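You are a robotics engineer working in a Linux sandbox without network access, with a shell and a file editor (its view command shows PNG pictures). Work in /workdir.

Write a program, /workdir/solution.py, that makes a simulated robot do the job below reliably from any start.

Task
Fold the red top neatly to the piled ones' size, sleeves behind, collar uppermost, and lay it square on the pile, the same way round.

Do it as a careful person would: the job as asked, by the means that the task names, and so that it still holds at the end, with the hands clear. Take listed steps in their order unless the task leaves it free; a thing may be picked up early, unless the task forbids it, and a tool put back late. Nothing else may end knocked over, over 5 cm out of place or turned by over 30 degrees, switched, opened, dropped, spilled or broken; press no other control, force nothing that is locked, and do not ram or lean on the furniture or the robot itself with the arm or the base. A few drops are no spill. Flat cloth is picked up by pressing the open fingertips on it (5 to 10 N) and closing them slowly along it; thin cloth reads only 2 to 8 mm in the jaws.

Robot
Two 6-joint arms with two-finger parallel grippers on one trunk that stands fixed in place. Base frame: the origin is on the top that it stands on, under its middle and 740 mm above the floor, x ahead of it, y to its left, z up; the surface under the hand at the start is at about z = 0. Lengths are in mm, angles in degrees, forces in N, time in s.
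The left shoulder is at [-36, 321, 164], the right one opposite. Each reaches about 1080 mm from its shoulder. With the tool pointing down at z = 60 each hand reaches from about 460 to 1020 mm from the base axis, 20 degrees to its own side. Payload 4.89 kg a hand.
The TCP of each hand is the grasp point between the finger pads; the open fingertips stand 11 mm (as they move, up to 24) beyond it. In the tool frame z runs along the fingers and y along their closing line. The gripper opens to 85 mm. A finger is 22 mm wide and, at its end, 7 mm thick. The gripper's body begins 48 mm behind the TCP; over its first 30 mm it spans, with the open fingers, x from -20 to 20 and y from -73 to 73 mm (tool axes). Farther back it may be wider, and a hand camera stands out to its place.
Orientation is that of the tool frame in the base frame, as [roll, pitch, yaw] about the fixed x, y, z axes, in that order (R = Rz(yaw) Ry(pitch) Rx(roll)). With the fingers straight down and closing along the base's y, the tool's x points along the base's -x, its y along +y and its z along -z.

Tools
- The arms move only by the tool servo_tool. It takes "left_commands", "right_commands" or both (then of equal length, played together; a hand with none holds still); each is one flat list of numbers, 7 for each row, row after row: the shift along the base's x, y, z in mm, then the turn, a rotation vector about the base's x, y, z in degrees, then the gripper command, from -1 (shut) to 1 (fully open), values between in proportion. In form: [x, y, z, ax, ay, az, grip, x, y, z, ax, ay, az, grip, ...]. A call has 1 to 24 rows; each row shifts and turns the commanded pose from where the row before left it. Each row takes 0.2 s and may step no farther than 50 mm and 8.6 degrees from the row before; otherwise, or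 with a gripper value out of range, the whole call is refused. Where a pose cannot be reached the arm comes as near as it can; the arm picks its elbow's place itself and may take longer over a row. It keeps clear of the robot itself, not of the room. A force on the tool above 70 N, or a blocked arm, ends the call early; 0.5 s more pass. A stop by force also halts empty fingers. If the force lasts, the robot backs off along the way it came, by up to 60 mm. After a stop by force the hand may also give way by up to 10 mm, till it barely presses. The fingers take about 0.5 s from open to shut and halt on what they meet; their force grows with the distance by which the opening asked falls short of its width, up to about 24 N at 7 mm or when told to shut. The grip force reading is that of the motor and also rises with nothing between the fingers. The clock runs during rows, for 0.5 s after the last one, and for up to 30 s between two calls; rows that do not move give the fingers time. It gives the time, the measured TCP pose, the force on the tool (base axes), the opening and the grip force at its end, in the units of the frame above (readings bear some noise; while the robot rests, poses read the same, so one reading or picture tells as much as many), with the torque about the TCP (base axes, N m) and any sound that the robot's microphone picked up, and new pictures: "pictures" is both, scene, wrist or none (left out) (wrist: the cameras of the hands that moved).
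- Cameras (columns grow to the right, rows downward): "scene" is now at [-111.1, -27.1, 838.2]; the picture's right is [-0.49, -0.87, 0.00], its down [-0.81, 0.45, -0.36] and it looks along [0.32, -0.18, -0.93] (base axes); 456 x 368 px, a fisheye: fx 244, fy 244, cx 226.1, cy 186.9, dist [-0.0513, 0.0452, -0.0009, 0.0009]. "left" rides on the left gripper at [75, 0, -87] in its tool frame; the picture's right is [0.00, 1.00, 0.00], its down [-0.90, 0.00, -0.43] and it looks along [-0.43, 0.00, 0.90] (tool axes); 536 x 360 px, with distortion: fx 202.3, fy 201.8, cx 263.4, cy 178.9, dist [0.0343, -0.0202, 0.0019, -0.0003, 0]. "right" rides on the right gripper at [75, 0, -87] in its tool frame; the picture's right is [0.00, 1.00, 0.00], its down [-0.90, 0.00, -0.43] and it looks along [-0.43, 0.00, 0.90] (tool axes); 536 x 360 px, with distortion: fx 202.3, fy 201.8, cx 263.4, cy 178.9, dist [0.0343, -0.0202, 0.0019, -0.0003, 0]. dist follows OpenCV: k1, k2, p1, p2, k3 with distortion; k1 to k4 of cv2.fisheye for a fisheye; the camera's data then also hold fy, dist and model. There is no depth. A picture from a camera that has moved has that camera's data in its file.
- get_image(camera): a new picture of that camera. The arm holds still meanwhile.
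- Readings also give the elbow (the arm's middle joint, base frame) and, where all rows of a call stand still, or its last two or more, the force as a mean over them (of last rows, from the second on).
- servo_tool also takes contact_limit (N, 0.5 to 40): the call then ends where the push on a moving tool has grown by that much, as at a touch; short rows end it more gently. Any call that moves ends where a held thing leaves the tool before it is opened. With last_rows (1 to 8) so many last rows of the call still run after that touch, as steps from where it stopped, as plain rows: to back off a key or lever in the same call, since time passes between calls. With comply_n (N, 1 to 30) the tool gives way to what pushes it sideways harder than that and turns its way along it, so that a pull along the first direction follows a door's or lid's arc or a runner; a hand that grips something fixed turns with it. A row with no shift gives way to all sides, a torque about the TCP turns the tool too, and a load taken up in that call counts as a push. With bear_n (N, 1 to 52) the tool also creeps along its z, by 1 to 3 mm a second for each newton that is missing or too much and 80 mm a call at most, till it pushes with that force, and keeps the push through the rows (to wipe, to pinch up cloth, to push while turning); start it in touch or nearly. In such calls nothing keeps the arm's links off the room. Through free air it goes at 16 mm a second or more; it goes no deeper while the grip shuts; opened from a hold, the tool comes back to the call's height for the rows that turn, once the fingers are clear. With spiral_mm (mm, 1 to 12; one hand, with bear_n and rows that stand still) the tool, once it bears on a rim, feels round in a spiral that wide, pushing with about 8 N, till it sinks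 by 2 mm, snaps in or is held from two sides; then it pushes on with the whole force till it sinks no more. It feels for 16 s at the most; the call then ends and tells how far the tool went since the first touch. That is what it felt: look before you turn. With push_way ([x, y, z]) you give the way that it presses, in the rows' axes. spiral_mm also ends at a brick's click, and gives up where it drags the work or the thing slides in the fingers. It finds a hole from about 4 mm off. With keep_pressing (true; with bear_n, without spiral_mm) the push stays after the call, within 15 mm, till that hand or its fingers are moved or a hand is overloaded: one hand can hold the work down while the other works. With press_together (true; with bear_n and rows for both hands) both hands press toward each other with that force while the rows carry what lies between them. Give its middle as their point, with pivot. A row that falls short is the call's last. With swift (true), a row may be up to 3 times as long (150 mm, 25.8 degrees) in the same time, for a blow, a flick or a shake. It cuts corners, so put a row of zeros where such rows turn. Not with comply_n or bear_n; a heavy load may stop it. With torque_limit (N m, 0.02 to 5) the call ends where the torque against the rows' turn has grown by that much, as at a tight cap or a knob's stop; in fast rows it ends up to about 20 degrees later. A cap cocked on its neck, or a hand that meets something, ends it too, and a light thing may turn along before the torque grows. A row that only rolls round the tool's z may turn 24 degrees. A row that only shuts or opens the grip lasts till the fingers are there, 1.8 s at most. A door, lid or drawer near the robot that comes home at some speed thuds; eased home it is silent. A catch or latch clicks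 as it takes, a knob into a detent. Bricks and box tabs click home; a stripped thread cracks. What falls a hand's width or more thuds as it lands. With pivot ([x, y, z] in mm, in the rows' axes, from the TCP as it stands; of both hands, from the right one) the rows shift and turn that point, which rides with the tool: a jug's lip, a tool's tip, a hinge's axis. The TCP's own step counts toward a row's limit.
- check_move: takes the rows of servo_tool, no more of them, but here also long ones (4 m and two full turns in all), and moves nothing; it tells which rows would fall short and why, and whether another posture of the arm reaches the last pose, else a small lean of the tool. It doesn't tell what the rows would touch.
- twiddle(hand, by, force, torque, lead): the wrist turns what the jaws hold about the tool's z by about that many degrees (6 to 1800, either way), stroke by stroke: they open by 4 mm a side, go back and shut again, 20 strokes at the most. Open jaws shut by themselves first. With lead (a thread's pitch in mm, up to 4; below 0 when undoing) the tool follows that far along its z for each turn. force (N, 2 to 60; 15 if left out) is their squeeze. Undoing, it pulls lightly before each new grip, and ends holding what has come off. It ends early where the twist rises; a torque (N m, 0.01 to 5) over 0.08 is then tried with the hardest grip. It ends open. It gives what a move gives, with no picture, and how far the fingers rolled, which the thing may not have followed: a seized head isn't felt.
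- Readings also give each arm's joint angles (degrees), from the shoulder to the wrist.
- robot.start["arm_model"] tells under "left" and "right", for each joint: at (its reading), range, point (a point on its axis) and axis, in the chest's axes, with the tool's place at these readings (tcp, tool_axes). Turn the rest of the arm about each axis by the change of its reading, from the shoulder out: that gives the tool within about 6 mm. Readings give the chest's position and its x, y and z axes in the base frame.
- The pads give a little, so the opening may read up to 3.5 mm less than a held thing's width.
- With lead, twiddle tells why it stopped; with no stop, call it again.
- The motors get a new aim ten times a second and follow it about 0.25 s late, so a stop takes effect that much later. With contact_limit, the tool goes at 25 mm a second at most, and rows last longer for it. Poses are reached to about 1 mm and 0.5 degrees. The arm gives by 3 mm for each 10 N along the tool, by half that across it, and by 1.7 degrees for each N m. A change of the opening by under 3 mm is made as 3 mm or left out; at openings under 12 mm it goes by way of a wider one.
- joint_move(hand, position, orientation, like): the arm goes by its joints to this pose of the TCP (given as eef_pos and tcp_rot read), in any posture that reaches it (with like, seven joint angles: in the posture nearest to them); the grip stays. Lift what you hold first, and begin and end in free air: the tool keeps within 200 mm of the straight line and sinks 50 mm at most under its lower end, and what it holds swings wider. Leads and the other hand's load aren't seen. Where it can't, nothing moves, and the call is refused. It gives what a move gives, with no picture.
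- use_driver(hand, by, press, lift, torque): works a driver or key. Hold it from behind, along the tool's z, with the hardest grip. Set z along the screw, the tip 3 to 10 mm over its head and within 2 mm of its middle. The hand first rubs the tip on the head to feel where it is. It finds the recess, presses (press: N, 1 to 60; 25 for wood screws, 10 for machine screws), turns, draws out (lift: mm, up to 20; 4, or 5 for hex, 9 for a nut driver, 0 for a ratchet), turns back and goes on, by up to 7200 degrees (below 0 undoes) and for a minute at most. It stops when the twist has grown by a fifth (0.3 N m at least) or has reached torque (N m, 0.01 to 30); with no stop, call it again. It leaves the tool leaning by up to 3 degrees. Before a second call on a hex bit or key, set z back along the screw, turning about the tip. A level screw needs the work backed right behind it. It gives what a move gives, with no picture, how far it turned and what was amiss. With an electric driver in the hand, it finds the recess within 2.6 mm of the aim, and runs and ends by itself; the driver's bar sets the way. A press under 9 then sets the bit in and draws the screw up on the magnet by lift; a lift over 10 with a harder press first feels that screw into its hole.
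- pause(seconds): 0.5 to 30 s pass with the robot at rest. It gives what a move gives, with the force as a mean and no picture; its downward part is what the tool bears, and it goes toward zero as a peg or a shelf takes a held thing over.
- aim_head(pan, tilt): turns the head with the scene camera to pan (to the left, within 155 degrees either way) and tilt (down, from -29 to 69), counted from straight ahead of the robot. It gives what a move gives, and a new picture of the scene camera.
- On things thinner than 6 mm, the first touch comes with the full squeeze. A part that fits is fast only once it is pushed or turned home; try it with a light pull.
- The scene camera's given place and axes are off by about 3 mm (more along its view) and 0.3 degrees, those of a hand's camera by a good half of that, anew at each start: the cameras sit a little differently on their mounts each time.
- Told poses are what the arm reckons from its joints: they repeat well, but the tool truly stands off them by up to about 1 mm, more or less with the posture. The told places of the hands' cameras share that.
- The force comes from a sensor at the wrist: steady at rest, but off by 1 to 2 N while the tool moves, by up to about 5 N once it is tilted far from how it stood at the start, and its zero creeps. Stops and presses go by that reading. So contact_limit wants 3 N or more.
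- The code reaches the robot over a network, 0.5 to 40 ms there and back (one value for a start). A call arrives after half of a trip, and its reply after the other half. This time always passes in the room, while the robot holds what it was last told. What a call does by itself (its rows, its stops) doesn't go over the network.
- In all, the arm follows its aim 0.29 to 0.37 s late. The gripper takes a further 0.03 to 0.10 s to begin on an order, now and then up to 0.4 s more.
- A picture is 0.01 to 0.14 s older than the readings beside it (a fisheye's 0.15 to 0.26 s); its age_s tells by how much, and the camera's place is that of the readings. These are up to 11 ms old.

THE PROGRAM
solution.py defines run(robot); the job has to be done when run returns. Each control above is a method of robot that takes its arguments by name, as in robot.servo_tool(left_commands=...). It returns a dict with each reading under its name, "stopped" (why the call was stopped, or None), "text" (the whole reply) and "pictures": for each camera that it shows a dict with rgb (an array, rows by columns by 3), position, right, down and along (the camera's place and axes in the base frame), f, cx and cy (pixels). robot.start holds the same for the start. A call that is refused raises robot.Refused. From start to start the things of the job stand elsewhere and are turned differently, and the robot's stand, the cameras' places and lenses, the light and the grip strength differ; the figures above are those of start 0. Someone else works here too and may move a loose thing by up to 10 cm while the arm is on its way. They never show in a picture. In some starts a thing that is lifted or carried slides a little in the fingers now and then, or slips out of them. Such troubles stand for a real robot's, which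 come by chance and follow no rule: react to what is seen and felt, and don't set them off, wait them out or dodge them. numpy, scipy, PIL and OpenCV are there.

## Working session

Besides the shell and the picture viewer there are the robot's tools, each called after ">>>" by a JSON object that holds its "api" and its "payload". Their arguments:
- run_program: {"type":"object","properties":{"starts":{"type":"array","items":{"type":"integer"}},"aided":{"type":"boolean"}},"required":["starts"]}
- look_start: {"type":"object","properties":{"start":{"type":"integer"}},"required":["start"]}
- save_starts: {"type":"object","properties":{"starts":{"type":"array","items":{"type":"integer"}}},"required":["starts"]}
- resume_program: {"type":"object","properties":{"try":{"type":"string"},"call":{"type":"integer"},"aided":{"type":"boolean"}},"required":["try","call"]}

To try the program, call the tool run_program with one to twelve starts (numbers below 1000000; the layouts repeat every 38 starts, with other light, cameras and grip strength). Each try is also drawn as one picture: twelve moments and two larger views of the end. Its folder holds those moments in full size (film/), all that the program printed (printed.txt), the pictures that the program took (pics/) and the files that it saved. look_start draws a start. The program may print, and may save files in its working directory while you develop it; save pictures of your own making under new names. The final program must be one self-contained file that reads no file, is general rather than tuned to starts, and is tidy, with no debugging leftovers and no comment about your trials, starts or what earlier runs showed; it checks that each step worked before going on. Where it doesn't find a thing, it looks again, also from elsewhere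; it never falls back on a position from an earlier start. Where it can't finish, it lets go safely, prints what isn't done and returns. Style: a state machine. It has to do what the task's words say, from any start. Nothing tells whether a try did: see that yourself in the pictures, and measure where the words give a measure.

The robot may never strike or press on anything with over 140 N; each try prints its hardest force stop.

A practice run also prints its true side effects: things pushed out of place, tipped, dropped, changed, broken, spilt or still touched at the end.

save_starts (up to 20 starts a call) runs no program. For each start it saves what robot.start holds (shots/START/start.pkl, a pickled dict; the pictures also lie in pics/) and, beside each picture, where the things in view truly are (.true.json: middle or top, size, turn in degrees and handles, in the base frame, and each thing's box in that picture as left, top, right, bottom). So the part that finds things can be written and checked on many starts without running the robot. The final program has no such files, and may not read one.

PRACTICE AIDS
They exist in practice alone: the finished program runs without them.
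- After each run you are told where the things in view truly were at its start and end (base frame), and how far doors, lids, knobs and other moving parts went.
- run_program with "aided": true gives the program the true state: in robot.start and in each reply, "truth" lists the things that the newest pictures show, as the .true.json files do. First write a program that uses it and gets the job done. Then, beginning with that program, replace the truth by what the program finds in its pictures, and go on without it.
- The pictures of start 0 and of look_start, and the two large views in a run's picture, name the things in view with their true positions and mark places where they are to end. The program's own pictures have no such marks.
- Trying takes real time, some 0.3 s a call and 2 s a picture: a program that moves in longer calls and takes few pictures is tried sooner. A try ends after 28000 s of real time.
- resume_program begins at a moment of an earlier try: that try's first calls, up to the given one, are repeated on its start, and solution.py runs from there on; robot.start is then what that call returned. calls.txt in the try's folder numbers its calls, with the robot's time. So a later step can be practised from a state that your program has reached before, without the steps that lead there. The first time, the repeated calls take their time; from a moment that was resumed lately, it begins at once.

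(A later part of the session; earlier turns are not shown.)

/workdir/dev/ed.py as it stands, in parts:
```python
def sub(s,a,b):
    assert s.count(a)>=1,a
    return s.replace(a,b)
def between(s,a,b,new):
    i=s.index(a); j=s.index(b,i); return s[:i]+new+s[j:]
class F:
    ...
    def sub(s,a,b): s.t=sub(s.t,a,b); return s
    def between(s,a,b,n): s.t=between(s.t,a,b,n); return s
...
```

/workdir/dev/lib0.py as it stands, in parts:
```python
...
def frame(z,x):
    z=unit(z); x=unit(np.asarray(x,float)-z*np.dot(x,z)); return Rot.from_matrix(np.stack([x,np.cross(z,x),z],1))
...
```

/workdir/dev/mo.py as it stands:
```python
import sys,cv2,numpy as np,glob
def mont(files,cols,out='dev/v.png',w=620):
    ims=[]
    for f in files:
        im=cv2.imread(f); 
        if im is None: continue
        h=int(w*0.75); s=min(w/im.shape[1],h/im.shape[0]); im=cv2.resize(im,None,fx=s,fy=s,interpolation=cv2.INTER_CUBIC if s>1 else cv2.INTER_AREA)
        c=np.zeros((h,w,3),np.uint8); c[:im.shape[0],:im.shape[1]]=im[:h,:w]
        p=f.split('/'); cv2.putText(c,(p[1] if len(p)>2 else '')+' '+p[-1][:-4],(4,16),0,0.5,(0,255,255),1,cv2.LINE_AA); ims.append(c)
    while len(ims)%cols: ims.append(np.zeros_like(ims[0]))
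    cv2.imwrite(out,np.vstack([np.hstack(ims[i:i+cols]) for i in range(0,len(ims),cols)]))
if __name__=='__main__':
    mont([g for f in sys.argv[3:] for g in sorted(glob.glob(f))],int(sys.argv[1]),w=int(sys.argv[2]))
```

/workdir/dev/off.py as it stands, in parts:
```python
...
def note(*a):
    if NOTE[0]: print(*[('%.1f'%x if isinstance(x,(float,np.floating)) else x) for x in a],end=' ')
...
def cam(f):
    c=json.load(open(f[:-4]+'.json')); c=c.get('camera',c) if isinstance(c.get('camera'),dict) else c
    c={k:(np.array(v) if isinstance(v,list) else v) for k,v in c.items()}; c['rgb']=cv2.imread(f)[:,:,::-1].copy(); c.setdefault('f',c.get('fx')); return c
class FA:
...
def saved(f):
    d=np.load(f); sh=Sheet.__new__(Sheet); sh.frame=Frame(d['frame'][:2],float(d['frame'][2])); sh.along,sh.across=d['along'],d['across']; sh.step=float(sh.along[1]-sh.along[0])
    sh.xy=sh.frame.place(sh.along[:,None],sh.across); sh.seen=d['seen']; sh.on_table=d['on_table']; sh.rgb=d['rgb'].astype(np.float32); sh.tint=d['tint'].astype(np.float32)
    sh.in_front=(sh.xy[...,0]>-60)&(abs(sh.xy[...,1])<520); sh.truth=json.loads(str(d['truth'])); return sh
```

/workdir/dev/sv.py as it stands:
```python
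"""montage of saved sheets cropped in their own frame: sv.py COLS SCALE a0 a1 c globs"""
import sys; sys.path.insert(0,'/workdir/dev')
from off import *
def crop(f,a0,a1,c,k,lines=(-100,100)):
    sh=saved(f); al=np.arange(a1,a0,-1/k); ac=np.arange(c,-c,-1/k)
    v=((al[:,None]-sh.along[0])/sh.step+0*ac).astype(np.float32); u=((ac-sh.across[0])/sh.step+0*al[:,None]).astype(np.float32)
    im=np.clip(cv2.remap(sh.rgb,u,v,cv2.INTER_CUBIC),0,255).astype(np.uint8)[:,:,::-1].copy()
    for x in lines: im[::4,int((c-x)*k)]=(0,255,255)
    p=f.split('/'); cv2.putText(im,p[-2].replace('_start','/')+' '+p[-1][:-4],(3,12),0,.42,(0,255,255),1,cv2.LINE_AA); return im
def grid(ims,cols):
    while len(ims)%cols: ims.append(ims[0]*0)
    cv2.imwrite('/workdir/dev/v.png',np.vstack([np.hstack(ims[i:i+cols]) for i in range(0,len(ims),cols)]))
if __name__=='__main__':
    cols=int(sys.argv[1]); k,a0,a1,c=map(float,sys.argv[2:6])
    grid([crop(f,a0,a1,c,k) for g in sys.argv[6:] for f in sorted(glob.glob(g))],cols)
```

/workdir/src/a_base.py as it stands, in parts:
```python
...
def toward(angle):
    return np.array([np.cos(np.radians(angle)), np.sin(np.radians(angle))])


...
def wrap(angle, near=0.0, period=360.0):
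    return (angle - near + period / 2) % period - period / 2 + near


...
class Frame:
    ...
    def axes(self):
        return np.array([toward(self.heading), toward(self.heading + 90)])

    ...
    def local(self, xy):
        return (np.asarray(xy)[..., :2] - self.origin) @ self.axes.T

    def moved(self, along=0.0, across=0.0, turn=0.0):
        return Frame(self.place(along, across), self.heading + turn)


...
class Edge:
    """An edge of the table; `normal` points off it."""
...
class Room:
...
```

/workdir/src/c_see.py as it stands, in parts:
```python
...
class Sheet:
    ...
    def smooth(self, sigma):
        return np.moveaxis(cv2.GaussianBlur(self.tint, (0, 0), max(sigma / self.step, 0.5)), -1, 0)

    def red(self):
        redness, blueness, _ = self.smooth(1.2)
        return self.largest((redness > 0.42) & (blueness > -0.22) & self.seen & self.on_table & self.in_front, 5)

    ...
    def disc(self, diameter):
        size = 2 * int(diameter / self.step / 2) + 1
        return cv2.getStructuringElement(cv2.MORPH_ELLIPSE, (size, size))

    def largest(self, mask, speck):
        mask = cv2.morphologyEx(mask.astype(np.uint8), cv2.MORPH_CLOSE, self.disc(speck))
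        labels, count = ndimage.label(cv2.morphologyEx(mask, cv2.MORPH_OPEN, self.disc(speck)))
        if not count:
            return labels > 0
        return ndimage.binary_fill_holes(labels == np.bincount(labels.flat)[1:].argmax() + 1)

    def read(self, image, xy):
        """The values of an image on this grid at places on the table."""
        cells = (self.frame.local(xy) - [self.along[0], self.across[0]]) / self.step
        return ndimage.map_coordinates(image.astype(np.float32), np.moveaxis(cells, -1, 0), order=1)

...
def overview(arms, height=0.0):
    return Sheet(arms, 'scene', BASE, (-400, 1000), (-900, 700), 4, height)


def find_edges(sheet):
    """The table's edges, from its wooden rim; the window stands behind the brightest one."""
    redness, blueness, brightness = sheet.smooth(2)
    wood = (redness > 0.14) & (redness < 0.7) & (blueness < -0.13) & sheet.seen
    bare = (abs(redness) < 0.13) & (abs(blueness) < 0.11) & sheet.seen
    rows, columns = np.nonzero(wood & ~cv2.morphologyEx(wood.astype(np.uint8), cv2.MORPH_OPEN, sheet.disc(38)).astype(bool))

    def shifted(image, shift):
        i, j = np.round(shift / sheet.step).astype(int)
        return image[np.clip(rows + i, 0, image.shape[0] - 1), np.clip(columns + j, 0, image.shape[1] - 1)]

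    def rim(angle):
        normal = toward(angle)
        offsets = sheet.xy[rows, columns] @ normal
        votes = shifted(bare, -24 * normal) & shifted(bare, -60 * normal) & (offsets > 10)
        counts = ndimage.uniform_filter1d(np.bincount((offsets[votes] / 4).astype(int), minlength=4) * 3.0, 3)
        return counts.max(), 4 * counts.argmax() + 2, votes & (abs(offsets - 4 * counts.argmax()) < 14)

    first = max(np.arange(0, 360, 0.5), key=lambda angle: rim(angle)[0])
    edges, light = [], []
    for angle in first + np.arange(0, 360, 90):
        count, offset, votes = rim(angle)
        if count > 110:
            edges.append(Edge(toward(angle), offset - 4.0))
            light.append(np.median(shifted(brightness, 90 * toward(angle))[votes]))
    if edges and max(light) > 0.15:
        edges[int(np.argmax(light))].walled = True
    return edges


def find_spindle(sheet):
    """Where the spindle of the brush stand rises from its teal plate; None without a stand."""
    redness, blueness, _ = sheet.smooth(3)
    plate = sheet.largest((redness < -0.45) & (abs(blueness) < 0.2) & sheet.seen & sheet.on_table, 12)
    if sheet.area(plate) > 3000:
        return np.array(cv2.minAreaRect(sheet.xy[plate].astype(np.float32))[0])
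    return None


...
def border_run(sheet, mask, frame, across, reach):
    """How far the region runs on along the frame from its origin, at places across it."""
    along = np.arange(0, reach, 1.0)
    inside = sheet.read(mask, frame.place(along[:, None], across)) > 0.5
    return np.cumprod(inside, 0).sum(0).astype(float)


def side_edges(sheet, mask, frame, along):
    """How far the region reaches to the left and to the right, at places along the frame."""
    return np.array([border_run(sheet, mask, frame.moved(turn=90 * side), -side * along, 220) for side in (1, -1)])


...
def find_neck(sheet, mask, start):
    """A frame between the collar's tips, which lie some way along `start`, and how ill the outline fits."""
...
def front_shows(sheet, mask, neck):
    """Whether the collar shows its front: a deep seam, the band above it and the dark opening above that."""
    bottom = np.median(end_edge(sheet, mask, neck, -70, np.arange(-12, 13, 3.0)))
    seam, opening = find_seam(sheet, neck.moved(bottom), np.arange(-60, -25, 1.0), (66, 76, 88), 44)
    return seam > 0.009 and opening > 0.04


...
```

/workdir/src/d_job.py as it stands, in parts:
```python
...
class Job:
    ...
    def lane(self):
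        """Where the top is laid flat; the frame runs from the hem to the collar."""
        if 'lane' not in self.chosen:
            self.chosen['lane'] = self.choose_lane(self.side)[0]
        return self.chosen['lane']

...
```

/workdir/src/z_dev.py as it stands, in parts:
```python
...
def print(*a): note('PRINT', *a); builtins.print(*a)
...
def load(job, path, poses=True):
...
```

View /workdir/dev/v.png

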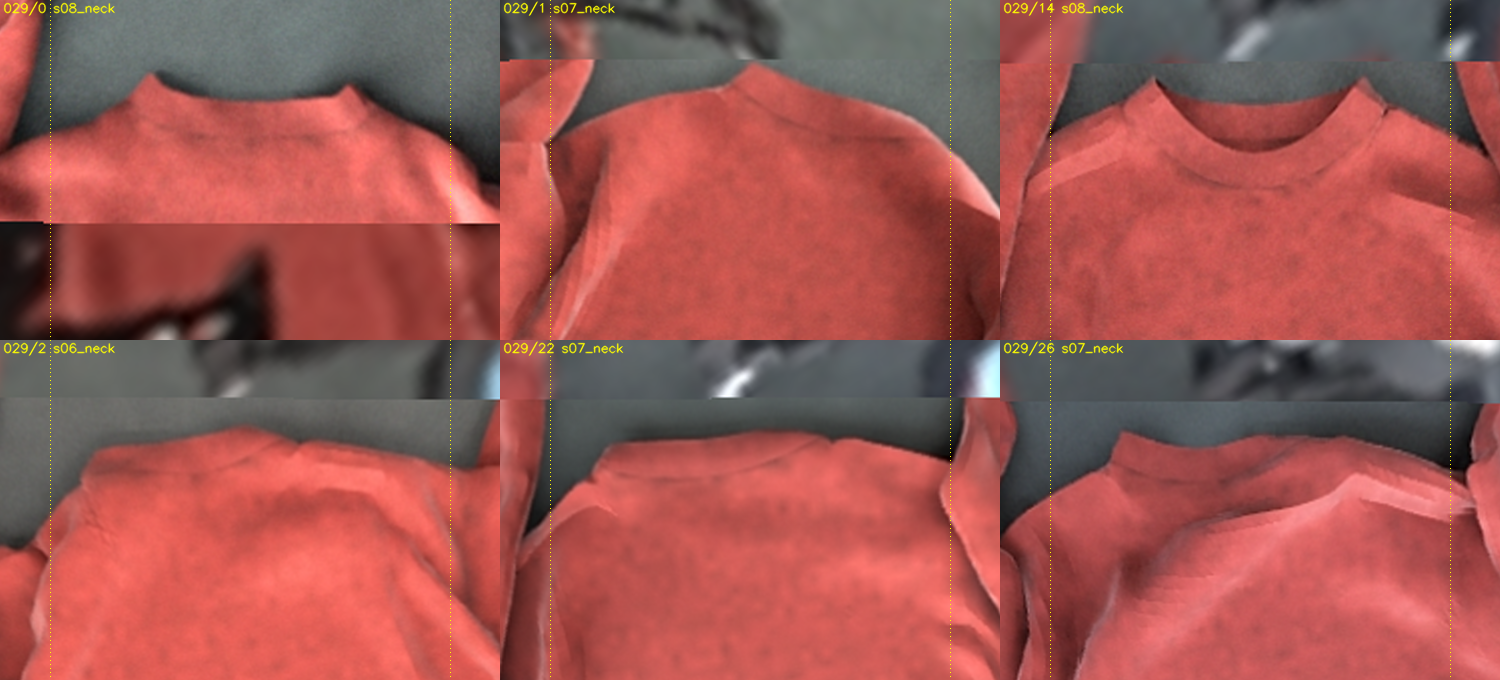

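```bash
cd /workdir && cat > dev/fl.py <<'E'
import sys; sys.path.insert(0,'/workdir/dev')
from sv import *
def flats(runs):
    out=[]
    for r in runs:
        for d in sorted(glob.glob(f'/workdir/runs/{r}_start*')):
            fs=sorted(glob.glob(d+'/s*.npz'))
            for a,b in zip(fs,fs[1:]):
                if a.endswith('hem.npz') and b.endswith('flat.npz'): out.append(b)
    return out
def face(sh):
    c=np.array(sh.truth['own_corners']); d=sh.frame.axes[0]; e=(c[3]-c[2])[:2]
    return np.sign(d[0]*e[1]-d[1]*e[0])
if __name__=='__main__':
    ims={1:[],-1:[]}
    for f in flats(sys.argv[1:]):
        sh=saved(f); fc=face(sh); mask=sh.red(); lane=sh.frame
        l,r=side_edges(sh,mask,lane,np.arange(50,221,10.0))
        nk=lane.local(np.array(sh.truth['neck']))
        print(f[14:],fc,round(lane.heading),'neck',nk,'mid',((l-r)/2)[::3],'w',(l+r)[::3])
        im=crop(f,-30,550,250,0.52,()); cv2.circle(im,(int((250-nk[1])*.52),int((550-nk[0])*.52)),3,(0,255,0),-1); ims[fc].append(im)
    print(len(ims[1]),len(ims[-1]))
    grid(ims[-1]+ims[1][:18-len(ims[-1])%18],6)
E
python3 dev/fl.py 027 028 029
```

```text
028_start1/s05_flat.npz 1.0 -52 neck [370. -29.] mid [-3. -3.  0.  1.  0.  0.] w [284. 292. 298. 300. 294. 286.]
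028_start10/s07_flat.npz 1.0 45 neck [378. -30.] mid [-3. -1.  0. -1. -4. -6.] w [272. 276. 282. 280. 278. 274.]
028_start13/s05_flat.npz 1.0 52 neck [381.  14.] mid [-2. -1.  1.  3.  4.  5.] w [290. 304. 316. 312. 310. 304.]
028_start13/s14_flat.npz 1.0 52 neck [380. -37.] mid [-8. -7. -5. -3. -4. -6.] w [286. 292. 300. 300. 294. 286.]
028_start14/s06_flat.npz -1.0 45 neck [383.  18.] mid [10.  9. 10. 12. 14. 26.] w [298. 308. 318. 318. 318. 338.]
028_start14/s12_flat.npz -1.0 45 neck [385.  33.] mid [17. 19. 20. 21. 25. 27.] w [292. 304. 318. 320. 320. 316.]
028_start16/s05_flat.npz 1.0 52 neck [380. -19.] mid [-1.  0.  0. -1. -2. -2.] w [304. 314. 318. 316. 314. 310.]
028_start16/s14_flat.npz -1.0 52 neck [381.  23.] mid [ 6.  8.  7.  8. 11. 13.] w [282. 286. 292. 290. 288. 280.]
028_start2/s05_flat.npz 1.0 60 neck [383.  -7.] mid [-5. -5. -4. -2. -1.  0.] w [280. 292. 306. 306. 300. 294.]
028_start2/s13_flat.npz -1.0 60 neck [385.   5.] mid [1. 1. 3. 3. 5. 6.] w [300. 308. 316. 316. 312. 310.]
028_start21/s06_flat.npz -1.0 -128 neck [394.   1.] mid [ 1.  0.  1.  2.  0. -1.] w [300. 310. 320. 322. 318. 316.]
028_start21/s16_flat.npz -1.0 -128 neck [403.  10.] mid [4. 5. 6. 5. 5. 6.] w [302. 312. 322. 328. 324. 322.]
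028_start22/s05_flat.npz 1.0 60 neck [377. -15.] mid [-2.  1.  4.  0. -2. -4.] w [290. 300. 306. 310. 310. 310.]
028_start22/s14_flat.npz -1.0 60 neck [394.  25.] mid [ 4.  4.  4.  4.  8. 11.] w [290. 298. 306. 310. 310. 308.]
028_start26/s06_flat.npz 1.0 60 neck [381. -24.] mid [-3. -1.  1.  0. -4. -7.] w [268. 276. 280. 282. 282. 280.]
028_start26/s14_flat.npz 1.0 60 neck [374. -28.] mid [-39.   2.   6.   6.   7.   8.] w [180. 262. 278. 282. 276. 270.]
028_start3/s06_flat.npz 1.0 45 neck [383. -28.] mid [-5. -1.  2.  4.  4.  4.] w [280. 284. 290. 286. 278. 274.]
028_start3/s15_flat.npz -1.0 45 neck [397.  25.] mid [ 5.  6.  7.  8. 12. 14.] w [292. 298. 308. 314. 310. 306.]
028_start36/s05_flat.npz 1.0 45 neck [375. -22.] mid [-9. -8. -7. -7. -7. -7.] w [296. 306. 312. 308. 304. 300.]
028_start8/s06_flat.npz 1.0 -45 neck [367.  -5.] mid [ -8.  -9. -10. -11. -11. -11.] w [298. 304. 306. 304. 300. 292.]
028_start8/s18_flat.npz -1.0 -45 neck [385.   6.] mid [ 3.  4.  7.  8.  8. 10.] w [288. 302. 312. 310. 306. 302.]
029_start0/s07_flat.npz -1.0 -150 neck [401.  20.] mid [ 7.  8. 10.  8.  9. 10.] w [300. 306. 318. 322. 320. 318.]
029_start1/s06_flat.npz -1.0 -52 neck [386. -11.] mid [4. 4. 5. 6. 6. 7.] w [302. 310. 312. 306. 302. 296.]
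029_start14/s07_flat.npz 1.0 45 neck [371.  -1.] mid [1. 1. 1. 1. 2. 3.] w [296. 304. 308. 304. 302. 296.]
029_start2/s05_flat.npz -1.0 60 neck [392.  22.] mid [10.  9. 10. 10. 11. 11.] w [290. 300. 306. 306. 308. 308.]
029_start22/s06_flat.npz -1.0 60 neck [378.  16.] mid [ 8.  8.  7.  6.  9. 10.] w [298. 306. 312. 314. 312. 306.]
029_start26/s06_flat.npz -1.0 60 neck [377.  35.] mid [ 8. 10. 12. 11. 14. 16.] w [294. 302. 310. 312. 310. 302.]
13 14
```

View /workdir/dev/v.png

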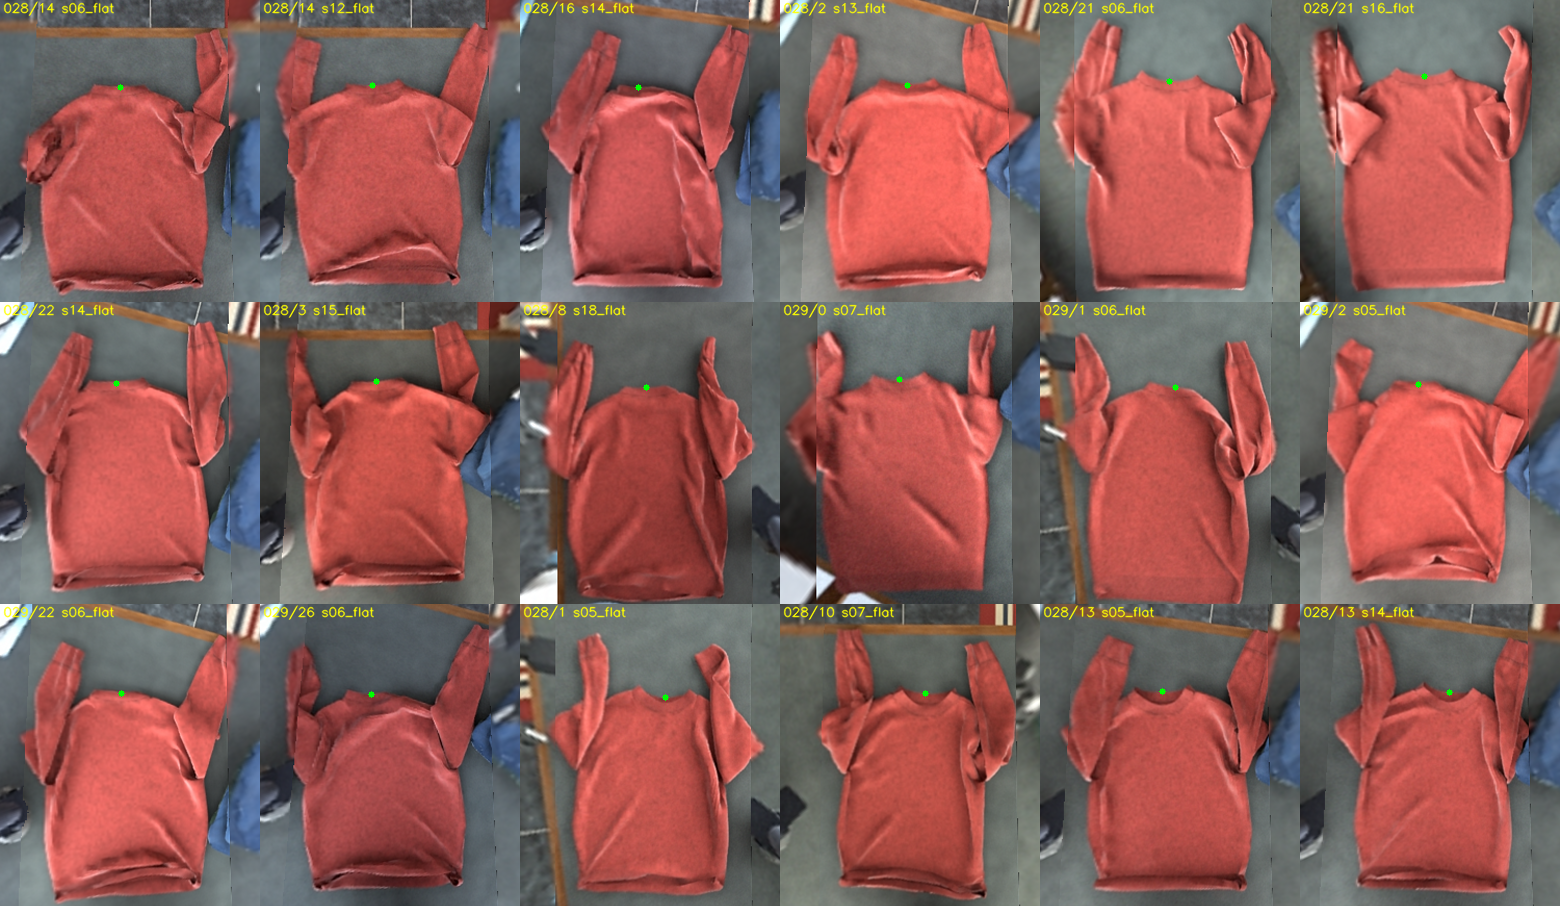

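```bash
cd /workdir && ls runs/029_start1/film; python3 -c "
import cv2
im=cv2.imread('runs/029_start1/film.png'); print(im.shape); h=im.shape[0]; cv2.imwrite('dev/v.png', im[int(h*0.55):])"
```

```text
00_0s.png
01_18s.png
02_31s.png
03_53s.png
04_75s.png
05_95s.png
06_116s.png
07_125s.png
08_146s.png
09_167s.png
10_181s.png
11_208s.png
(1000, 1280, 3)
```

View /workdir/dev/v.png

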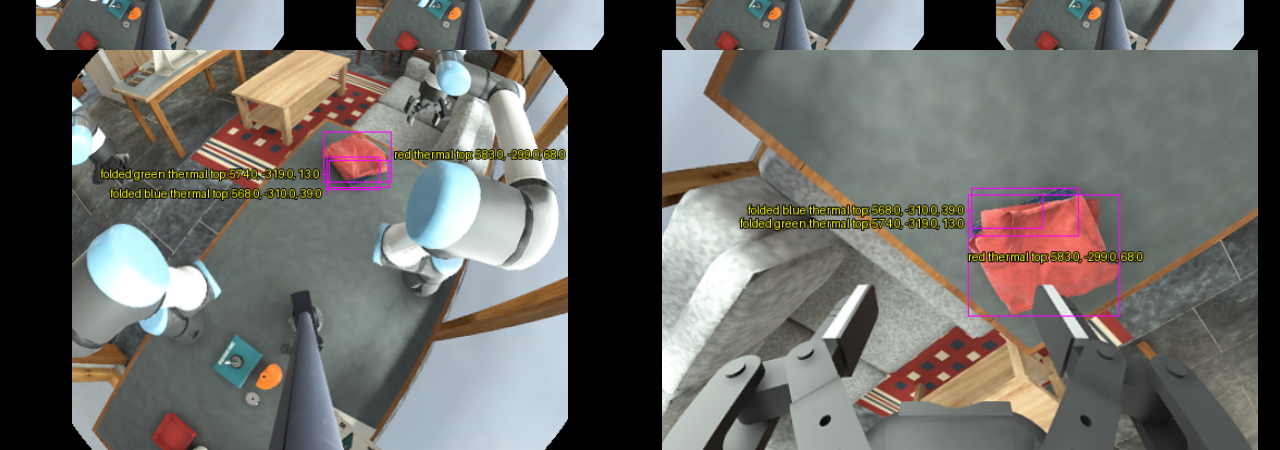

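```bash
cd /workdir && cat > dev/t9.py <<'E'
import sys; sys.path.insert(0,'/workdir/dev')
from fl import *
import off
def neck2(sheet, mask, start, w):
    across = np.arange(-84, 85, 3.0)
    shape = np.where(abs(across) < 50, -16 * (1 - (across / 50) ** 2), -0.55 * np.maximum(abs(across) - 54, 0))
    best = None
    for shift in np.arange(-40, 41, 2.0):
        above = border_run(sheet, mask, start, across + shift, 200) - shape
        slope, top = np.polyfit(across, above, 1)
        slope = np.clip(slope, -0.2, 0.2)
        m = np.std(above - slope * across); misfit = 2*np.log(m) + (shift/w)**2
        if top > 25 and (best is None or misfit < best[1]):
            best = start.moved(top, shift, -np.degrees(np.arctan(slope))), misfit, m
    return best
E={}
for f in flats(['028','029']):
    sh=saved(f); fc=face(sh); mask=sh.red(); lane=sh.frame
    al=np.arange(60,211,10.0); l,r=side_edges(sh,mask,lane,al); mid=(l-r)/2
    slope=(np.median(mid[8:])-np.median(mid[:8]))/80
    ax=lane.moved(135,np.median(mid),np.degrees(np.arctan(slope)))
    nk=ax.local(np.array(sh.truth['neck'])); row=[nk[1]]
    for w in (10,15,22,100):
        b=neck2(sh,mask,ax.moved(165),w); row.append(nk[1]-ax.local(b[0].origin)[1])
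    print(f[14:],fc,np.array(row),round(b[2],1),round(slope*57,1),end=' '); E.setdefault(fc,[]).append(row)
    n=int(f.split('/s')[-1][:2]); g=glob.glob(os.path.dirname(f)+'/s%02d_neck.npz'%(n+1))
    if g:
        s2=saved(g[0]); m2=s2.red(); front_shows(s2,m2,find_neck(s2,m2,s2.frame.moved(-90))[0])
    print()
for k,v in E.items(): print(k,np.mean(v,0),np.std(v,0),abs(np.array(v)).max(0))
E
python3 dev/t9.py
```

```text
028_start1/s05_flat.npz 1.0 [-36. -26. -26.  -4.  -2.] 1.8 1.8    seam 28.1 -28.0 0 76 240.1 
028_start10/s07_flat.npz 1.0 [-17. -15.  -5.  -3.   1.] 3.4 -2.8    seam 23.5 -44.0 3 66 386.7 
028_start13/s05_flat.npz 1.0 [1. 7. 7. 7. 7.] 4.1 2.5    seam 25.0 -44.0 6 66 588.2 
028_start13/s14_flat.npz 1.0 [-36. -30. -20.  -6.  -0.] 2.7 1.1    seam 26.8 -38.0 0 66 402.2 
028_start14/s06_flat.npz -1.0 [-8. -8. -8. -8.  4.] 8.8 3.2 
028_start14/s12_flat.npz -1.0 [-7. -5. -3. -3.  3.] 6.0 4.3    seam 9.6 -31.0 -9 66 -20.0 
028_start16/s05_flat.npz 1.0 [-12.  -8.  -4.  -2.   2.] 3.8 -1.4    seam 28.6 -48.0 3 66 328.0 
028_start16/s14_flat.npz -1.0 [ 1.  3.  5. 27. 27.] 8.1 3.2    seam -3.9 -28.0 0 88 256.6 
028_start2/s05_flat.npz 1.0 [-16.  -8.  -2.  -0.  -0.] 2.2 2.8    seam 29.9 -38.0 3 66 346.9 
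028_start2/s13_flat.npz -1.0 [-9. -5. -3.  1.  3.] 4.6 2.5    seam -1.3 -60.0 9 88 -50.7 
028_start21/s06_flat.npz -1.0 [3. 1. 1. 1. 1.] 2.4 -0.7    seam -4.4 -54.0 3 66 5.0 
028_start21/s16_flat.npz -1.0 [ 5.  1. -1. -1. -1.] 3.4 0.0    seam -4.3 -59.0 12 66 -11.4 
028_start22/s05_flat.npz 1.0 [-3. -1.  1.  1.  1.] 3.1 -2.5    seam 30.8 -42.0 0 76 505.4 
028_start22/s14_flat.npz -1.0 [ 7. 19. 19. 19. 19.] 8.0 3.2    seam -2.7 -49.0 -12 66 -56.0 
028_start26/s06_flat.npz 1.0 [-6. -2. -2. -2. -2.] 2.2 -3.6    seam 30.0 -36.0 3 66 272.1 
028_start26/s14_flat.npz 1.0 [-40. -38. -34. -28. -16.] 6.7 1.4    seam 30.2 -36.0 0 66 442.9 
028_start3/s06_flat.npz 1.0 [-45. -35. -35. -35.  -5.] 3.6 2.8    seam 31.0 -41.0 -3 66 597.5 
028_start3/s15_flat.npz -1.0 [ 1.  1.  3.  5. 11.] 7.9 3.6    seam 23.4 -36.0 0 66 -174.6 
028_start36/s05_flat.npz 1.0 [-19. -15.  -9.  -3.  -3.] 2.9 1.1    seam 29.7 -41.0 -3 66 469.8 
028_start8/s06_flat.npz 1.0 [ 8. 14. 14. 14. 14.] 4.8 -0.7    seam 29.3 -39.0 9 66 210.2 
028_start8/s18_flat.npz -1.0 [-7. -7. -7. -5.  7.] 8.4 1.4 
029_start0/s07_flat.npz -1.0 [ 8.  6.  6.  2. -0.] 4.4 0.7    seam 1.6 -26.0 -9 66 -5471.5 
029_start1/s06_flat.npz -1.0 [-22. -22. -22. -24. -26.] 10.8 1.1    seam -2.7 -60.0 0 88 -18.1 
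029_start14/s07_flat.npz 1.0 [-5. -3. -3. -3. -3.] 3.5 0.7    seam 26.6 -43.0 0 66 448.4 
029_start2/s05_flat.npz -1.0 [ 7.  9.  9. 11. 29.] 8.5 1.1    seam 5.7 -36.0 12 88 -65.0 
029_start22/s06_flat.npz -1.0 [ 5.  5.  5.  9. 17.] 7.4 0.7    seam 6.3 -50.0 -9 88 -119.4 
029_start26/s06_flat.npz -1.0 [13. 13. 15. 15. 15.] 6.7 2.5    seam 9.0 -35.0 3 66 72.7 
1.0 [-18. -12.  -9.  -5.  -1.] [16. 15. 14. 12.  6.] [45. 38. 35. 35. 16.]
-1.0 [-0.  1.  1.  4.  8.] [ 9. 10. 10. 12. 13.] [22. 22. 22. 27. 29.]
```

```bash
cd /workdir && grep -v '^      T' runs/029_start0/log.txt | head -24 | sed -E 's/ +/ /g' | cut -c1-200; python3 - <<'E'
import pickle,glob
for f in sorted(glob.glob('runs/029_start0/job*'))[:6]:
    d=pickle.load(open(f,'rb')); print(f[-30:],[(e[1]['normal'].round(2),round(e[1]['offset']),e[1]['walled']) for e in d[0]['room'][1]['edges']])
E
ls runs/029_start0/pics | head; python3 dev/mo.py 3 500 'runs/029_start0/pics/00[0-5]_scene.png' 'runs/029_start0/film/0[0-1]*'
```

```text
STATE survey
#1 servo5 t=2.0 r=2 [449. 470. 340.] w85.3 f[1. 0. 0.] [ 450. -469. 340.] w85.3 f[-1. -0. 0.]
#2 aim_h0 t=3.3 r=4 [450. 470. 340.] w85.3 f[ 0. -1. 0.] [ 450. -470. 340.] w85.3 f[ 0. -0. 0.]
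spindle None {'left': 150.0, 'right': 150.0}
STATE choose_places
#3 servo9 t=7.4 r=10 [450. 470. 340.] w85.3 f[-0. -0. 1.] [268. 182. 223.] w85.3 f[-0. 0. 0.]
 plan 2102 -97 -96.8 room left 0 9 [450. 470. 330.] [0. 0.] [-27. -17. 105. 88. 90. -27.]
PRINT choose_places: the left hand finds no way
STATE start_over
#4 servo1 t=8.4 r=11 [450. 470. 340.] w85.3 f[ 0. -1. 1.] [268. 182. 222.] w85.3 f[-0. -0. -0.]
STATE survey
#5 servo9 t=11.2 r=15 [450. 470. 340.] w85.3 f[ 0. -1. 1.] [ 450. -470. 341.] w85.3 f[-0. 0. 0.]
#6 aim_h0 t=12.2 r=16 [450. 470. 340.] w85.3 f[ 0. -1. 0.] [ 450. -470. 340.] w85.3 f[-0. 1. -0.]
spindle None {'left': 150.0, 'right': 150.0}
STATE choose_places
#7 servo6 t=15.6 r=23 [450. 470. 340.] w85.3 f[ 0. -1. 0.] [270. 181. 222.] w85.3 f[ 0. 0. -0.]
 seam 34.5 27.0 6 52 91.0
 seam 4.4 24.0 -9 46 -2.2
 seam 1.1 39.0 -9 52 37.7
 seam 1.1 22.5 12 52 24.3
pile Pile(frame=Frame(origin=([265., 179.]), heading=(8.056041099624299)), length=(197.99268386258274), width=(184.85870986020245), height=50.0) 30.0
place lane 1 [ 240. -180.] 30.0 2
side cost 1 4.9
place lane -1 [740. 120.] -150.0 0
9_start0/job_0000.0_survey.pkl []
0/job_0003.3_choose_places.pkl [(array([-1.  ,  0.01]), 30, False), (array([0.01, 1.  ]), 478, True)]
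art0/job_0007.4_start_over.pkl [(array([-1.  ,  0.01]), 30, False), (array([0.01, 1.  ]), 478, True)]
9_start0/job_0008.4_survey.pkl [(array([-1.  ,  0.01]), 30, False), (array([0.01, 1.  ]), 478, True)]
0/job_0012.2_choose_places.pkl [(array([-1.  ,  0.01]), 30, False), (array([0.01, 1.  ]), 478, False)]
tart0/job_0015.6_take_heap.pkl [(array([-1.  ,  0.01]), 30, False), (array([0.01, 1.  ]), 478, False)]
000_left.json
000_left.png
000_right.json
000_right.png
000_scene.json
000_scene.png
002_scene.json
002_scene.png
007_scene.json
007_scene.png
```

View /workdir/dev/v.png

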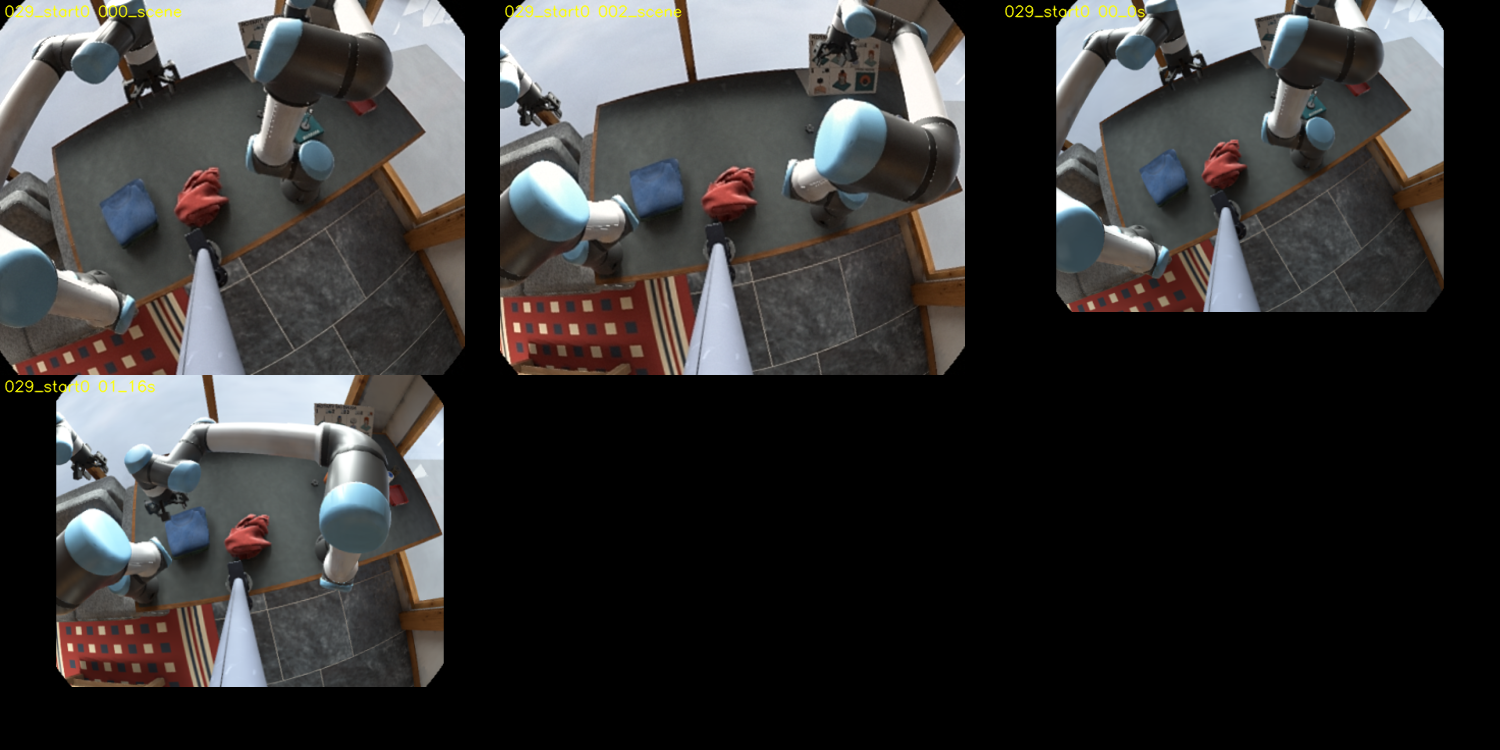

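```bash
cd /workdir && cat > /tmp/e.py <<'E'
import sys; sys.path.insert(0,'/workdir/dev')
from ed import F
with F('src/c_see.py') as f:
    f.between('def find_edges(sheet):','def find_spindle(sheet):','''def find_edges(sheet):
    """The table's edges, from its wooden rim and from the bright window that stands behind one of them."""
    redness, blueness, brightness = sheet.smooth(2)
    wood = (redness > 0.14) & (redness < 0.7) & (blueness < -0.13) & sheet.seen
    window = sheet.broad((brightness > 0.3) & (abs(redness + 0.05) < 0.16) & sheet.seen, 70)
    bare = (abs(redness) < 0.13) & (abs(blueness) < 0.11) & sheet.seen & ~window
    rows, columns = np.nonzero(wood & ~sheet.broad(wood, 38) | window & ~ndimage.binary_erosion(window, iterations=2))

    def shifted(image, shift):
        i, j = np.round(shift / sheet.step).astype(int)
        return image[np.clip(rows + i, 0, image.shape[0] - 1), np.clip(columns + j, 0, image.shape[1] - 1)]

    def rim(angle):
        normal = toward(angle)
        offsets = sheet.xy[rows, columns] @ normal
        votes = shifted(bare, -24 * normal) & shifted(bare, -60 * normal) & (offsets > 10)
        counts = ndimage.uniform_filter1d(np.bincount((offsets[votes] / 4).astype(int), minlength=4) * 3.0, 3)
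        return counts.max(), 4 * counts.argmax() + 2, votes & (abs(offsets - 4 * counts.argmax()) < 14)

    first = max(np.arange(0, 360, 0.5), key=lambda angle: rim(angle)[0])
    edges = []
    for angle in first + np.arange(0, 360, 90):
        count, offset, votes = rim(angle)
        if count > 110:
            edges.append(Edge(toward(angle), offset - 4.0, shifted(window, 70 * toward(angle))[votes].mean() > 0.5))
            note('edge', round(wrap(angle)), offset, round(count), round(100 * shifted(window, 70 * toward(angle))[votes].mean()))  #D
    return edges


''')
    f.sub('''    def largest(self, mask, speck):
        mask = cv2.morphologyEx(mask.astype(np.uint8), cv2.MORPH_CLOSE, self.disc(speck))
        labels, count = ndimage.label(cv2.morphologyEx(mask, cv2.MORPH_OPEN, self.disc(speck)))''','''    def broad(self, mask, width):
        """The parts of a region that are at least so wide."""
        return cv2.morphologyEx(mask.astype(np.uint8), cv2.MORPH_OPEN, self.disc(width)) > 0

    def largest(self, mask, speck):
        mask = cv2.morphologyEx(mask.astype(np.uint8), cv2.MORPH_CLOSE, self.disc(speck))
        labels, count = ndimage.label(self.broad(mask, speck))''')
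E
cat dev/ed.py; cp -r src dev/src_029; python3 /tmp/e.py; cat > dev/t10.py <<'E'
import sys; sys.path.insert(0,'/workdir/dev')
from off import *
class FB(FA):
    def __init__(s,f): s.c=cam(f); s.room=Room()
fs=sorted(glob.glob('/workdir/runs/02[5-9]_start*/pics/002_scene.png'))
if len(sys.argv)>1: fs=sorted(glob.glob('/workdir/shots/*/pics/000_scene.png'),key=lambda f:int(f.split('/')[3]))
for f in fs:
    print(f.split('/')[3],end=': '); find_edges(overview(FB(f))); print()
E
python3 dev/t10.py; python3 dev/t10.py s
```

```text
def sub(s,a,b):
    assert s.count(a)>=1,a
    return s.replace(a,b)
def between(s,a,b,new):
    i=s.index(a); j=s.index(b,i); return s[:i]+new+s[j:]
class F:
    def __init__(s,p): s.p='/workdir/'+p; s.t=open(s.p).read()
    def sub(s,a,b): s.t=sub(s.t,a,b); return s
    def between(s,a,b,n): s.t=between(s.t,a,b,n); return s
    def __enter__(s): return s
    def __exit__(s,e,*a):
        if e is None: open(s.p,'w').write(s.t)
028_start1: edge 46 438 727 1 edge -134 390 381 88 edge -44 806 297 21 
028_start10: edge 45 390 772 1 edge -135 438 374 91 edge -45 814 252 9 
028_start13: edge 45 450 712 1 edge -135 382 421 91 edge -45 770 355 0 
028_start14: edge 44 402 695 2 edge -136 434 391 92 edge -46 778 352 44 
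028_start16: edge 44 442 722 1 edge -136 386 381 90 edge -46 770 368 21 
028_start2: edge 44 442 711 1 edge -136 382 401 88 edge -46 766 379 42 
028_start21: edge 180 30 774 0 edge 0 794 294 87 edge 90 474 373 58 
028_start22: edge 45 450 812 1 edge -135 382 463 89 edge -45 778 379 14 
028_start26: edge 46 438 672 1 edge -134 386 379 90 edge -44 766 376 19 
028_start3: edge 45 390 786 1 edge -135 442 316 92 edge -45 722 289 0 
028_start36: edge 45 390 897 2 edge -135 438 344 89 edge -45 826 353 52 
028_start8: edge 44 442 749 1 edge -136 386 386 89 edge -46 814 333 16 
029_start0: edge -180 34 659 0 edge 90 474 312 39 
029_start1: edge 46 438 727 1 edge -134 386 384 88 edge -44 806 294 21 
029_start14: edge 44 402 696 2 edge -136 434 373 91 edge -46 778 349 39 
029_start2: edge 44 442 711 1 edge -136 382 397 90 edge -46 766 379 42 
029_start22: edge 45 450 813 0 edge -135 382 470 89 edge -45 778 381 16 
029_start26: edge 46 438 672 1 edge -134 386 379 90 edge -44 766 376 19 
0: edge -180 34 615 0 edge 90 474 422 21 
1: edge 44 442 807 0 edge -136 382 372 84 edge -46 806 252 26 
2: edge 44 442 761 1 edge -136 382 365 89 edge -46 762 360 43 
3: edge 45 390 838 0 edge -135 438 316 91 edge -45 722 344 0 
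4: edge 45 390 651 8 edge -45 526 326 0 
5: edge 44 446 689 0 edge -46 774 336 0 
6: edge 44 446 713 0 edge -136 382 205 57 edge -46 814 305 7 
7: edge 46 434 718 0 edge -134 394 270 58 edge -44 782 442 11 
8: edge 44 442 704 1 edge -136 386 332 87 edge -46 814 354 19 
9: edge 45 450 845 0 edge -135 382 406 88 edge -45 786 392 1 
10: edge 45 390 864 0 edge -135 438 470 91 edge -45 814 243 4 
11: edge 44 442 699 0 edge -136 382 174 29 edge -46 766 295 0 
12: edge 45 450 754 0 edge -135 382 629 91 edge -45 778 385 36 
13: edge 44 446 713 0 edge -136 386 506 93 edge -46 766 339 4 
14: edge 44 398 769 0 edge -136 434 380 63 edge -46 770 408 41 
15: edge 45 390 989 1 edge -45 826 474 37 
16: edge 44 446 740 0 edge -136 386 239 61 edge -46 770 445 15 
17: edge 46 438 695 2 edge -134 390 187 9 edge -44 762 411 35 
18: edge 46 438 749 1 edge -134 394 125 68 edge -44 770 437 3 
19: edge 44 442 777 1 edge -136 386 353 83 edge -46 814 394 46 
20: edge 45 450 740 0 edge -135 382 493 77 edge -45 766 331 28 
21: edge -180 34 723 0 edge 0 798 210 85 edge 90 466 475 39 
22: edge 45 450 722 0 edge 135 118 114 100 edge -135 390 438 86 edge -45 778 379 15 
23: edge 46 442 754 1 edge -134 382 358 89 edge -44 766 415 41 
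24: edge 44 442 777 0 edge -46 814 451 17 
25: edge 44 438 670 0 edge -136 390 278 87 edge -46 814 279 14 
26: edge 46 438 688 0 edge -134 390 422 92 edge -44 770 311 23 
27: edge 44 442 652 1 edge -46 766 353 3 
28: edge 45 390 780 0 edge -135 442 246 31 edge -45 718 410 14 
29: edge 45 390 949 0 edge -135 442 514 85 edge -45 830 288 8 
30: edge 45 450 788 0 edge 135 122 114 96 edge -135 382 573 92 edge -45 770 323 26 
31: edge 44 442 752 1 edge -136 386 354 91 edge -46 766 266 39 
32: edge 45 450 829 1 edge -135 374 184 57 edge -45 778 491 27 
33: edge 46 394 828 0 edge -134 438 181 55 edge -44 834 353 40 
34: edge 45 450 764 0 edge -135 382 366 89 edge -45 778 504 16 
35: edge 45 450 836 0 edge -135 382 198 66 edge -45 826 521 35 
36: edge 45 390 917 2 edge -135 442 276 80 edge -45 826 339 60 
37: edge 45 390 965 0 edge -135 430 555 91 edge -45 814 313 57 
```

```bash
cd /workdir && cat > /tmp/t.py <<'E'
import sys; sys.path.insert(0,'/workdir/dev')
from off import *
class FB(FA):
    def __init__(s,f): s.c=cam(f); s.room=Room()
ims=[]
for f in ['runs/029_start0/pics/002_scene.png','runs/028_start21/pics/002_scene.png','runs/029_start2/pics/002_scene.png']:
    sh=overview(FB(f)); r,b,l=sh.smooth(2)
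    for p in [(700,0),(780,0),(820,0),(900,0),(900,200),(-330,-330),(-250,-420)]: print(p,[round(float(sh.read(c,np.array([p],float))[0]),2) for c in (r,b,l)],end=' ')
    print()
    window = sh.broad((l > 0.3) & (abs(r + 0.05) < 0.16) & sh.seen, 70)
    im=np.clip(sh.rgb,0,255).astype(np.uint8)[:,:,::-1].copy(); im[window&~ndimage.binary_erosion(window)]=(0,255,0); ims.append(im[::-1,::-1])
cv2.imwrite('dev/v.png',np.hstack(ims))
E
python3 /tmp/t.py
```

```text
(700, 0) [0.03, 0.02, -0.53] (780, 0) [0.15, -0.03, -0.95] (820, 0) [0.2, -0.03, -0.15] (900, 0) [0.26, -0.1, -0.13] (900, 200) [-0.01, 0.09, 1.0] (-330, -330) [0.02, 0.04, 0.06] (-250, -420) [0.03, 0.04, -0.01] 
(700, 0) [-0.0, -0.0, -0.17] (780, 0) [0.09, -0.03, -0.87] (820, 0) [0.08, 0.06, 0.28] (900, 0) [0.15, -0.0, 0.28] (900, 200) [0.0, 0.09, 0.8] (-330, -330) [0.0, 0.04, -0.21] (-250, -420) [0.01, 0.04, -0.18] 
(700, 0) [0.87, -0.07, -0.69] (780, 0) [0.98, -0.12, -0.85] (820, 0) [0.97, -0.12, -1.03] (900, 0) [0.26, -0.3, 0.11] (900, 200) [0.26, -0.12, 0.38] (-330, -330) [-0.0, 0.1, 0.46] (-250, -420) [0.0, 0.1, 0.47] 
```

View /workdir/dev/v.png

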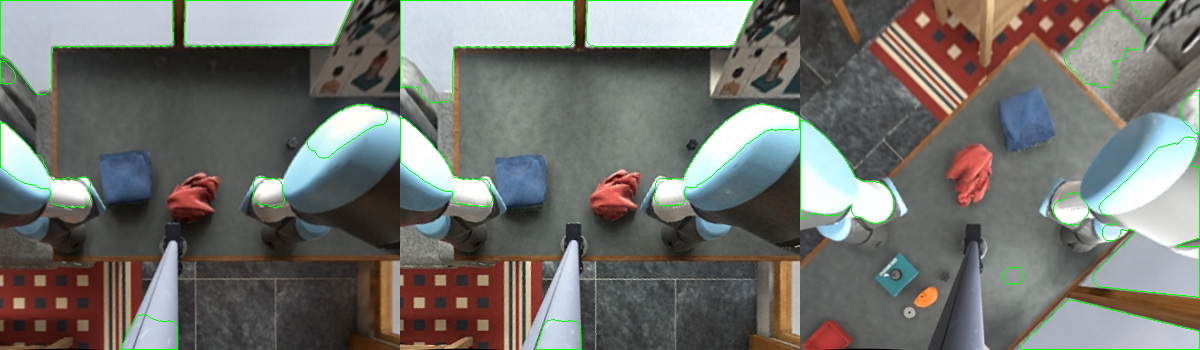

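```bash
cd /workdir && cat > /tmp/e.py <<'E'
import sys; sys.path.insert(0,'/workdir/dev')
from ed import F
with F('src/c_see.py') as f:
    f.sub('''    rows, columns = np.nonzero(wood & ~sheet.broad(wood, 38) | window & ~ndimage.binary_erosion(window, iterations=2))
''','''    sill = abs(ndimage.distance_transform_edt(~window) * sheet.step - 12) < 5
    rows, columns = np.nonzero(wood & ~sheet.broad(wood, 38) | sill & sheet.seen)
''')
    f.sub('''shifted(bare, -24 * normal) & shifted(bare, -60 * normal)''','''shifted(bare, -32 * normal) & shifted(bare, -64 * normal)''')
    f.sub('''    edges = []
''','''    edges, light = [], []
''')
    f.between('''            edges.append(Edge(toward(angle), offset - 4.0, shifted''','def find_spindle','''            edges.append(Edge(toward(angle), offset - 4.0))
            light.append(shifted(window, 70 * toward(angle))[votes].mean())
            note('edge', round(wrap(angle)), offset, round(count), round(100 * light[-1]))  #D
    if edges and max(light) > 0.65:
        edges[int(np.argmax(light))].walled = True
    return edges


''')
E
python3 /tmp/e.py; python3 dev/t10.py; python3 dev/t10.py s | head -12
```

```text
028_start1: edge 46 438 757 1 edge 136 102 153 95 edge -134 390 381 90 edge -44 814 298 22 
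028_start10: edge 45 390 880 1 edge 135 102 169 98 edge -135 438 379 91 edge -45 826 279 15 
028_start13: edge 45 450 826 1 edge -135 382 428 91 edge -45 774 355 0 
028_start14: edge 44 402 707 2 edge 134 102 173 100 edge -136 434 403 91 edge -46 778 352 43 
028_start16: edge 44 442 716 1 edge 134 94 163 100 edge -136 386 375 90 edge -46 778 377 21 
028_start2: edge 45 450 786 2 edge 135 94 154 99 edge -135 382 474 90 edge -45 766 353 41 
028_start21: edge 180 30 772 0 edge 0 802 593 92 edge 90 474 374 57 
028_start22: edge 45 450 827 0 edge 135 110 115 97 edge -135 382 471 91 edge -45 778 440 14 
028_start26: edge 46 442 671 1 edge 136 90 160 100 edge -134 386 384 91 edge -44 770 379 20 
028_start3: edge 45 390 792 0 edge -135 438 367 92 edge -45 722 289 0 
028_start36: edge 45 390 903 2 edge 135 90 151 100 edge -135 438 344 89 edge -45 826 353 51 
028_start8: edge 44 442 747 0 edge 134 102 146 100 edge -136 386 401 89 edge -46 822 345 19 
029_start0: edge 0 802 724 93 edge 90 474 380 45 edge -180 38 644 0 
029_start1: edge 46 438 757 1 edge 136 102 154 95 edge -134 390 384 90 edge -44 806 294 20 
029_start14: edge 44 402 708 2 edge 134 102 179 100 edge -136 438 385 90 edge -46 778 349 37 
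029_start2: edge 45 450 789 2 edge 135 94 152 99 edge -135 382 470 91 edge -45 766 353 41 
029_start22: edge 45 450 831 0 edge 135 102 123 99 edge -135 382 476 90 edge -45 778 440 17 
029_start26: edge 46 442 671 1 edge 136 90 160 100 edge -134 386 384 91 edge -44 770 379 20 
0: edge 180 34 613 0 edge 0 798 437 85 edge 90 478 460 27 
1: edge 46 442 828 1 edge 136 142 159 98 edge -134 390 383 86 edge -44 818 258 28 
2: edge 45 450 857 1 edge -135 382 429 90 edge -45 762 347 43 
3: edge 45 390 848 1 edge 135 138 119 99 edge -135 442 369 92 edge -45 722 344 0 
4: edge 45 390 627 4 edge -45 526 326 0 
5: edge 45 450 807 1 edge -45 778 398 0 
6: edge 45 450 820 0 edge -135 382 282 63 edge -45 810 286 5 
7: edge 46 434 731 1 edge 136 86 138 89 edge -134 394 270 58 edge -44 782 446 12 
8: edge 44 442 715 2 edge -136 386 340 86 edge -46 818 371 20 
9: edge 45 450 856 0 edge -135 382 416 88 edge -45 786 392 0 
10: edge 45 390 945 1 edge 135 142 146 100 edge -135 438 470 91 edge -45 826 260 8 
11: edge 45 450 790 0 edge 135 102 141 100 edge -135 382 205 28 edge -45 778 318 2 
```

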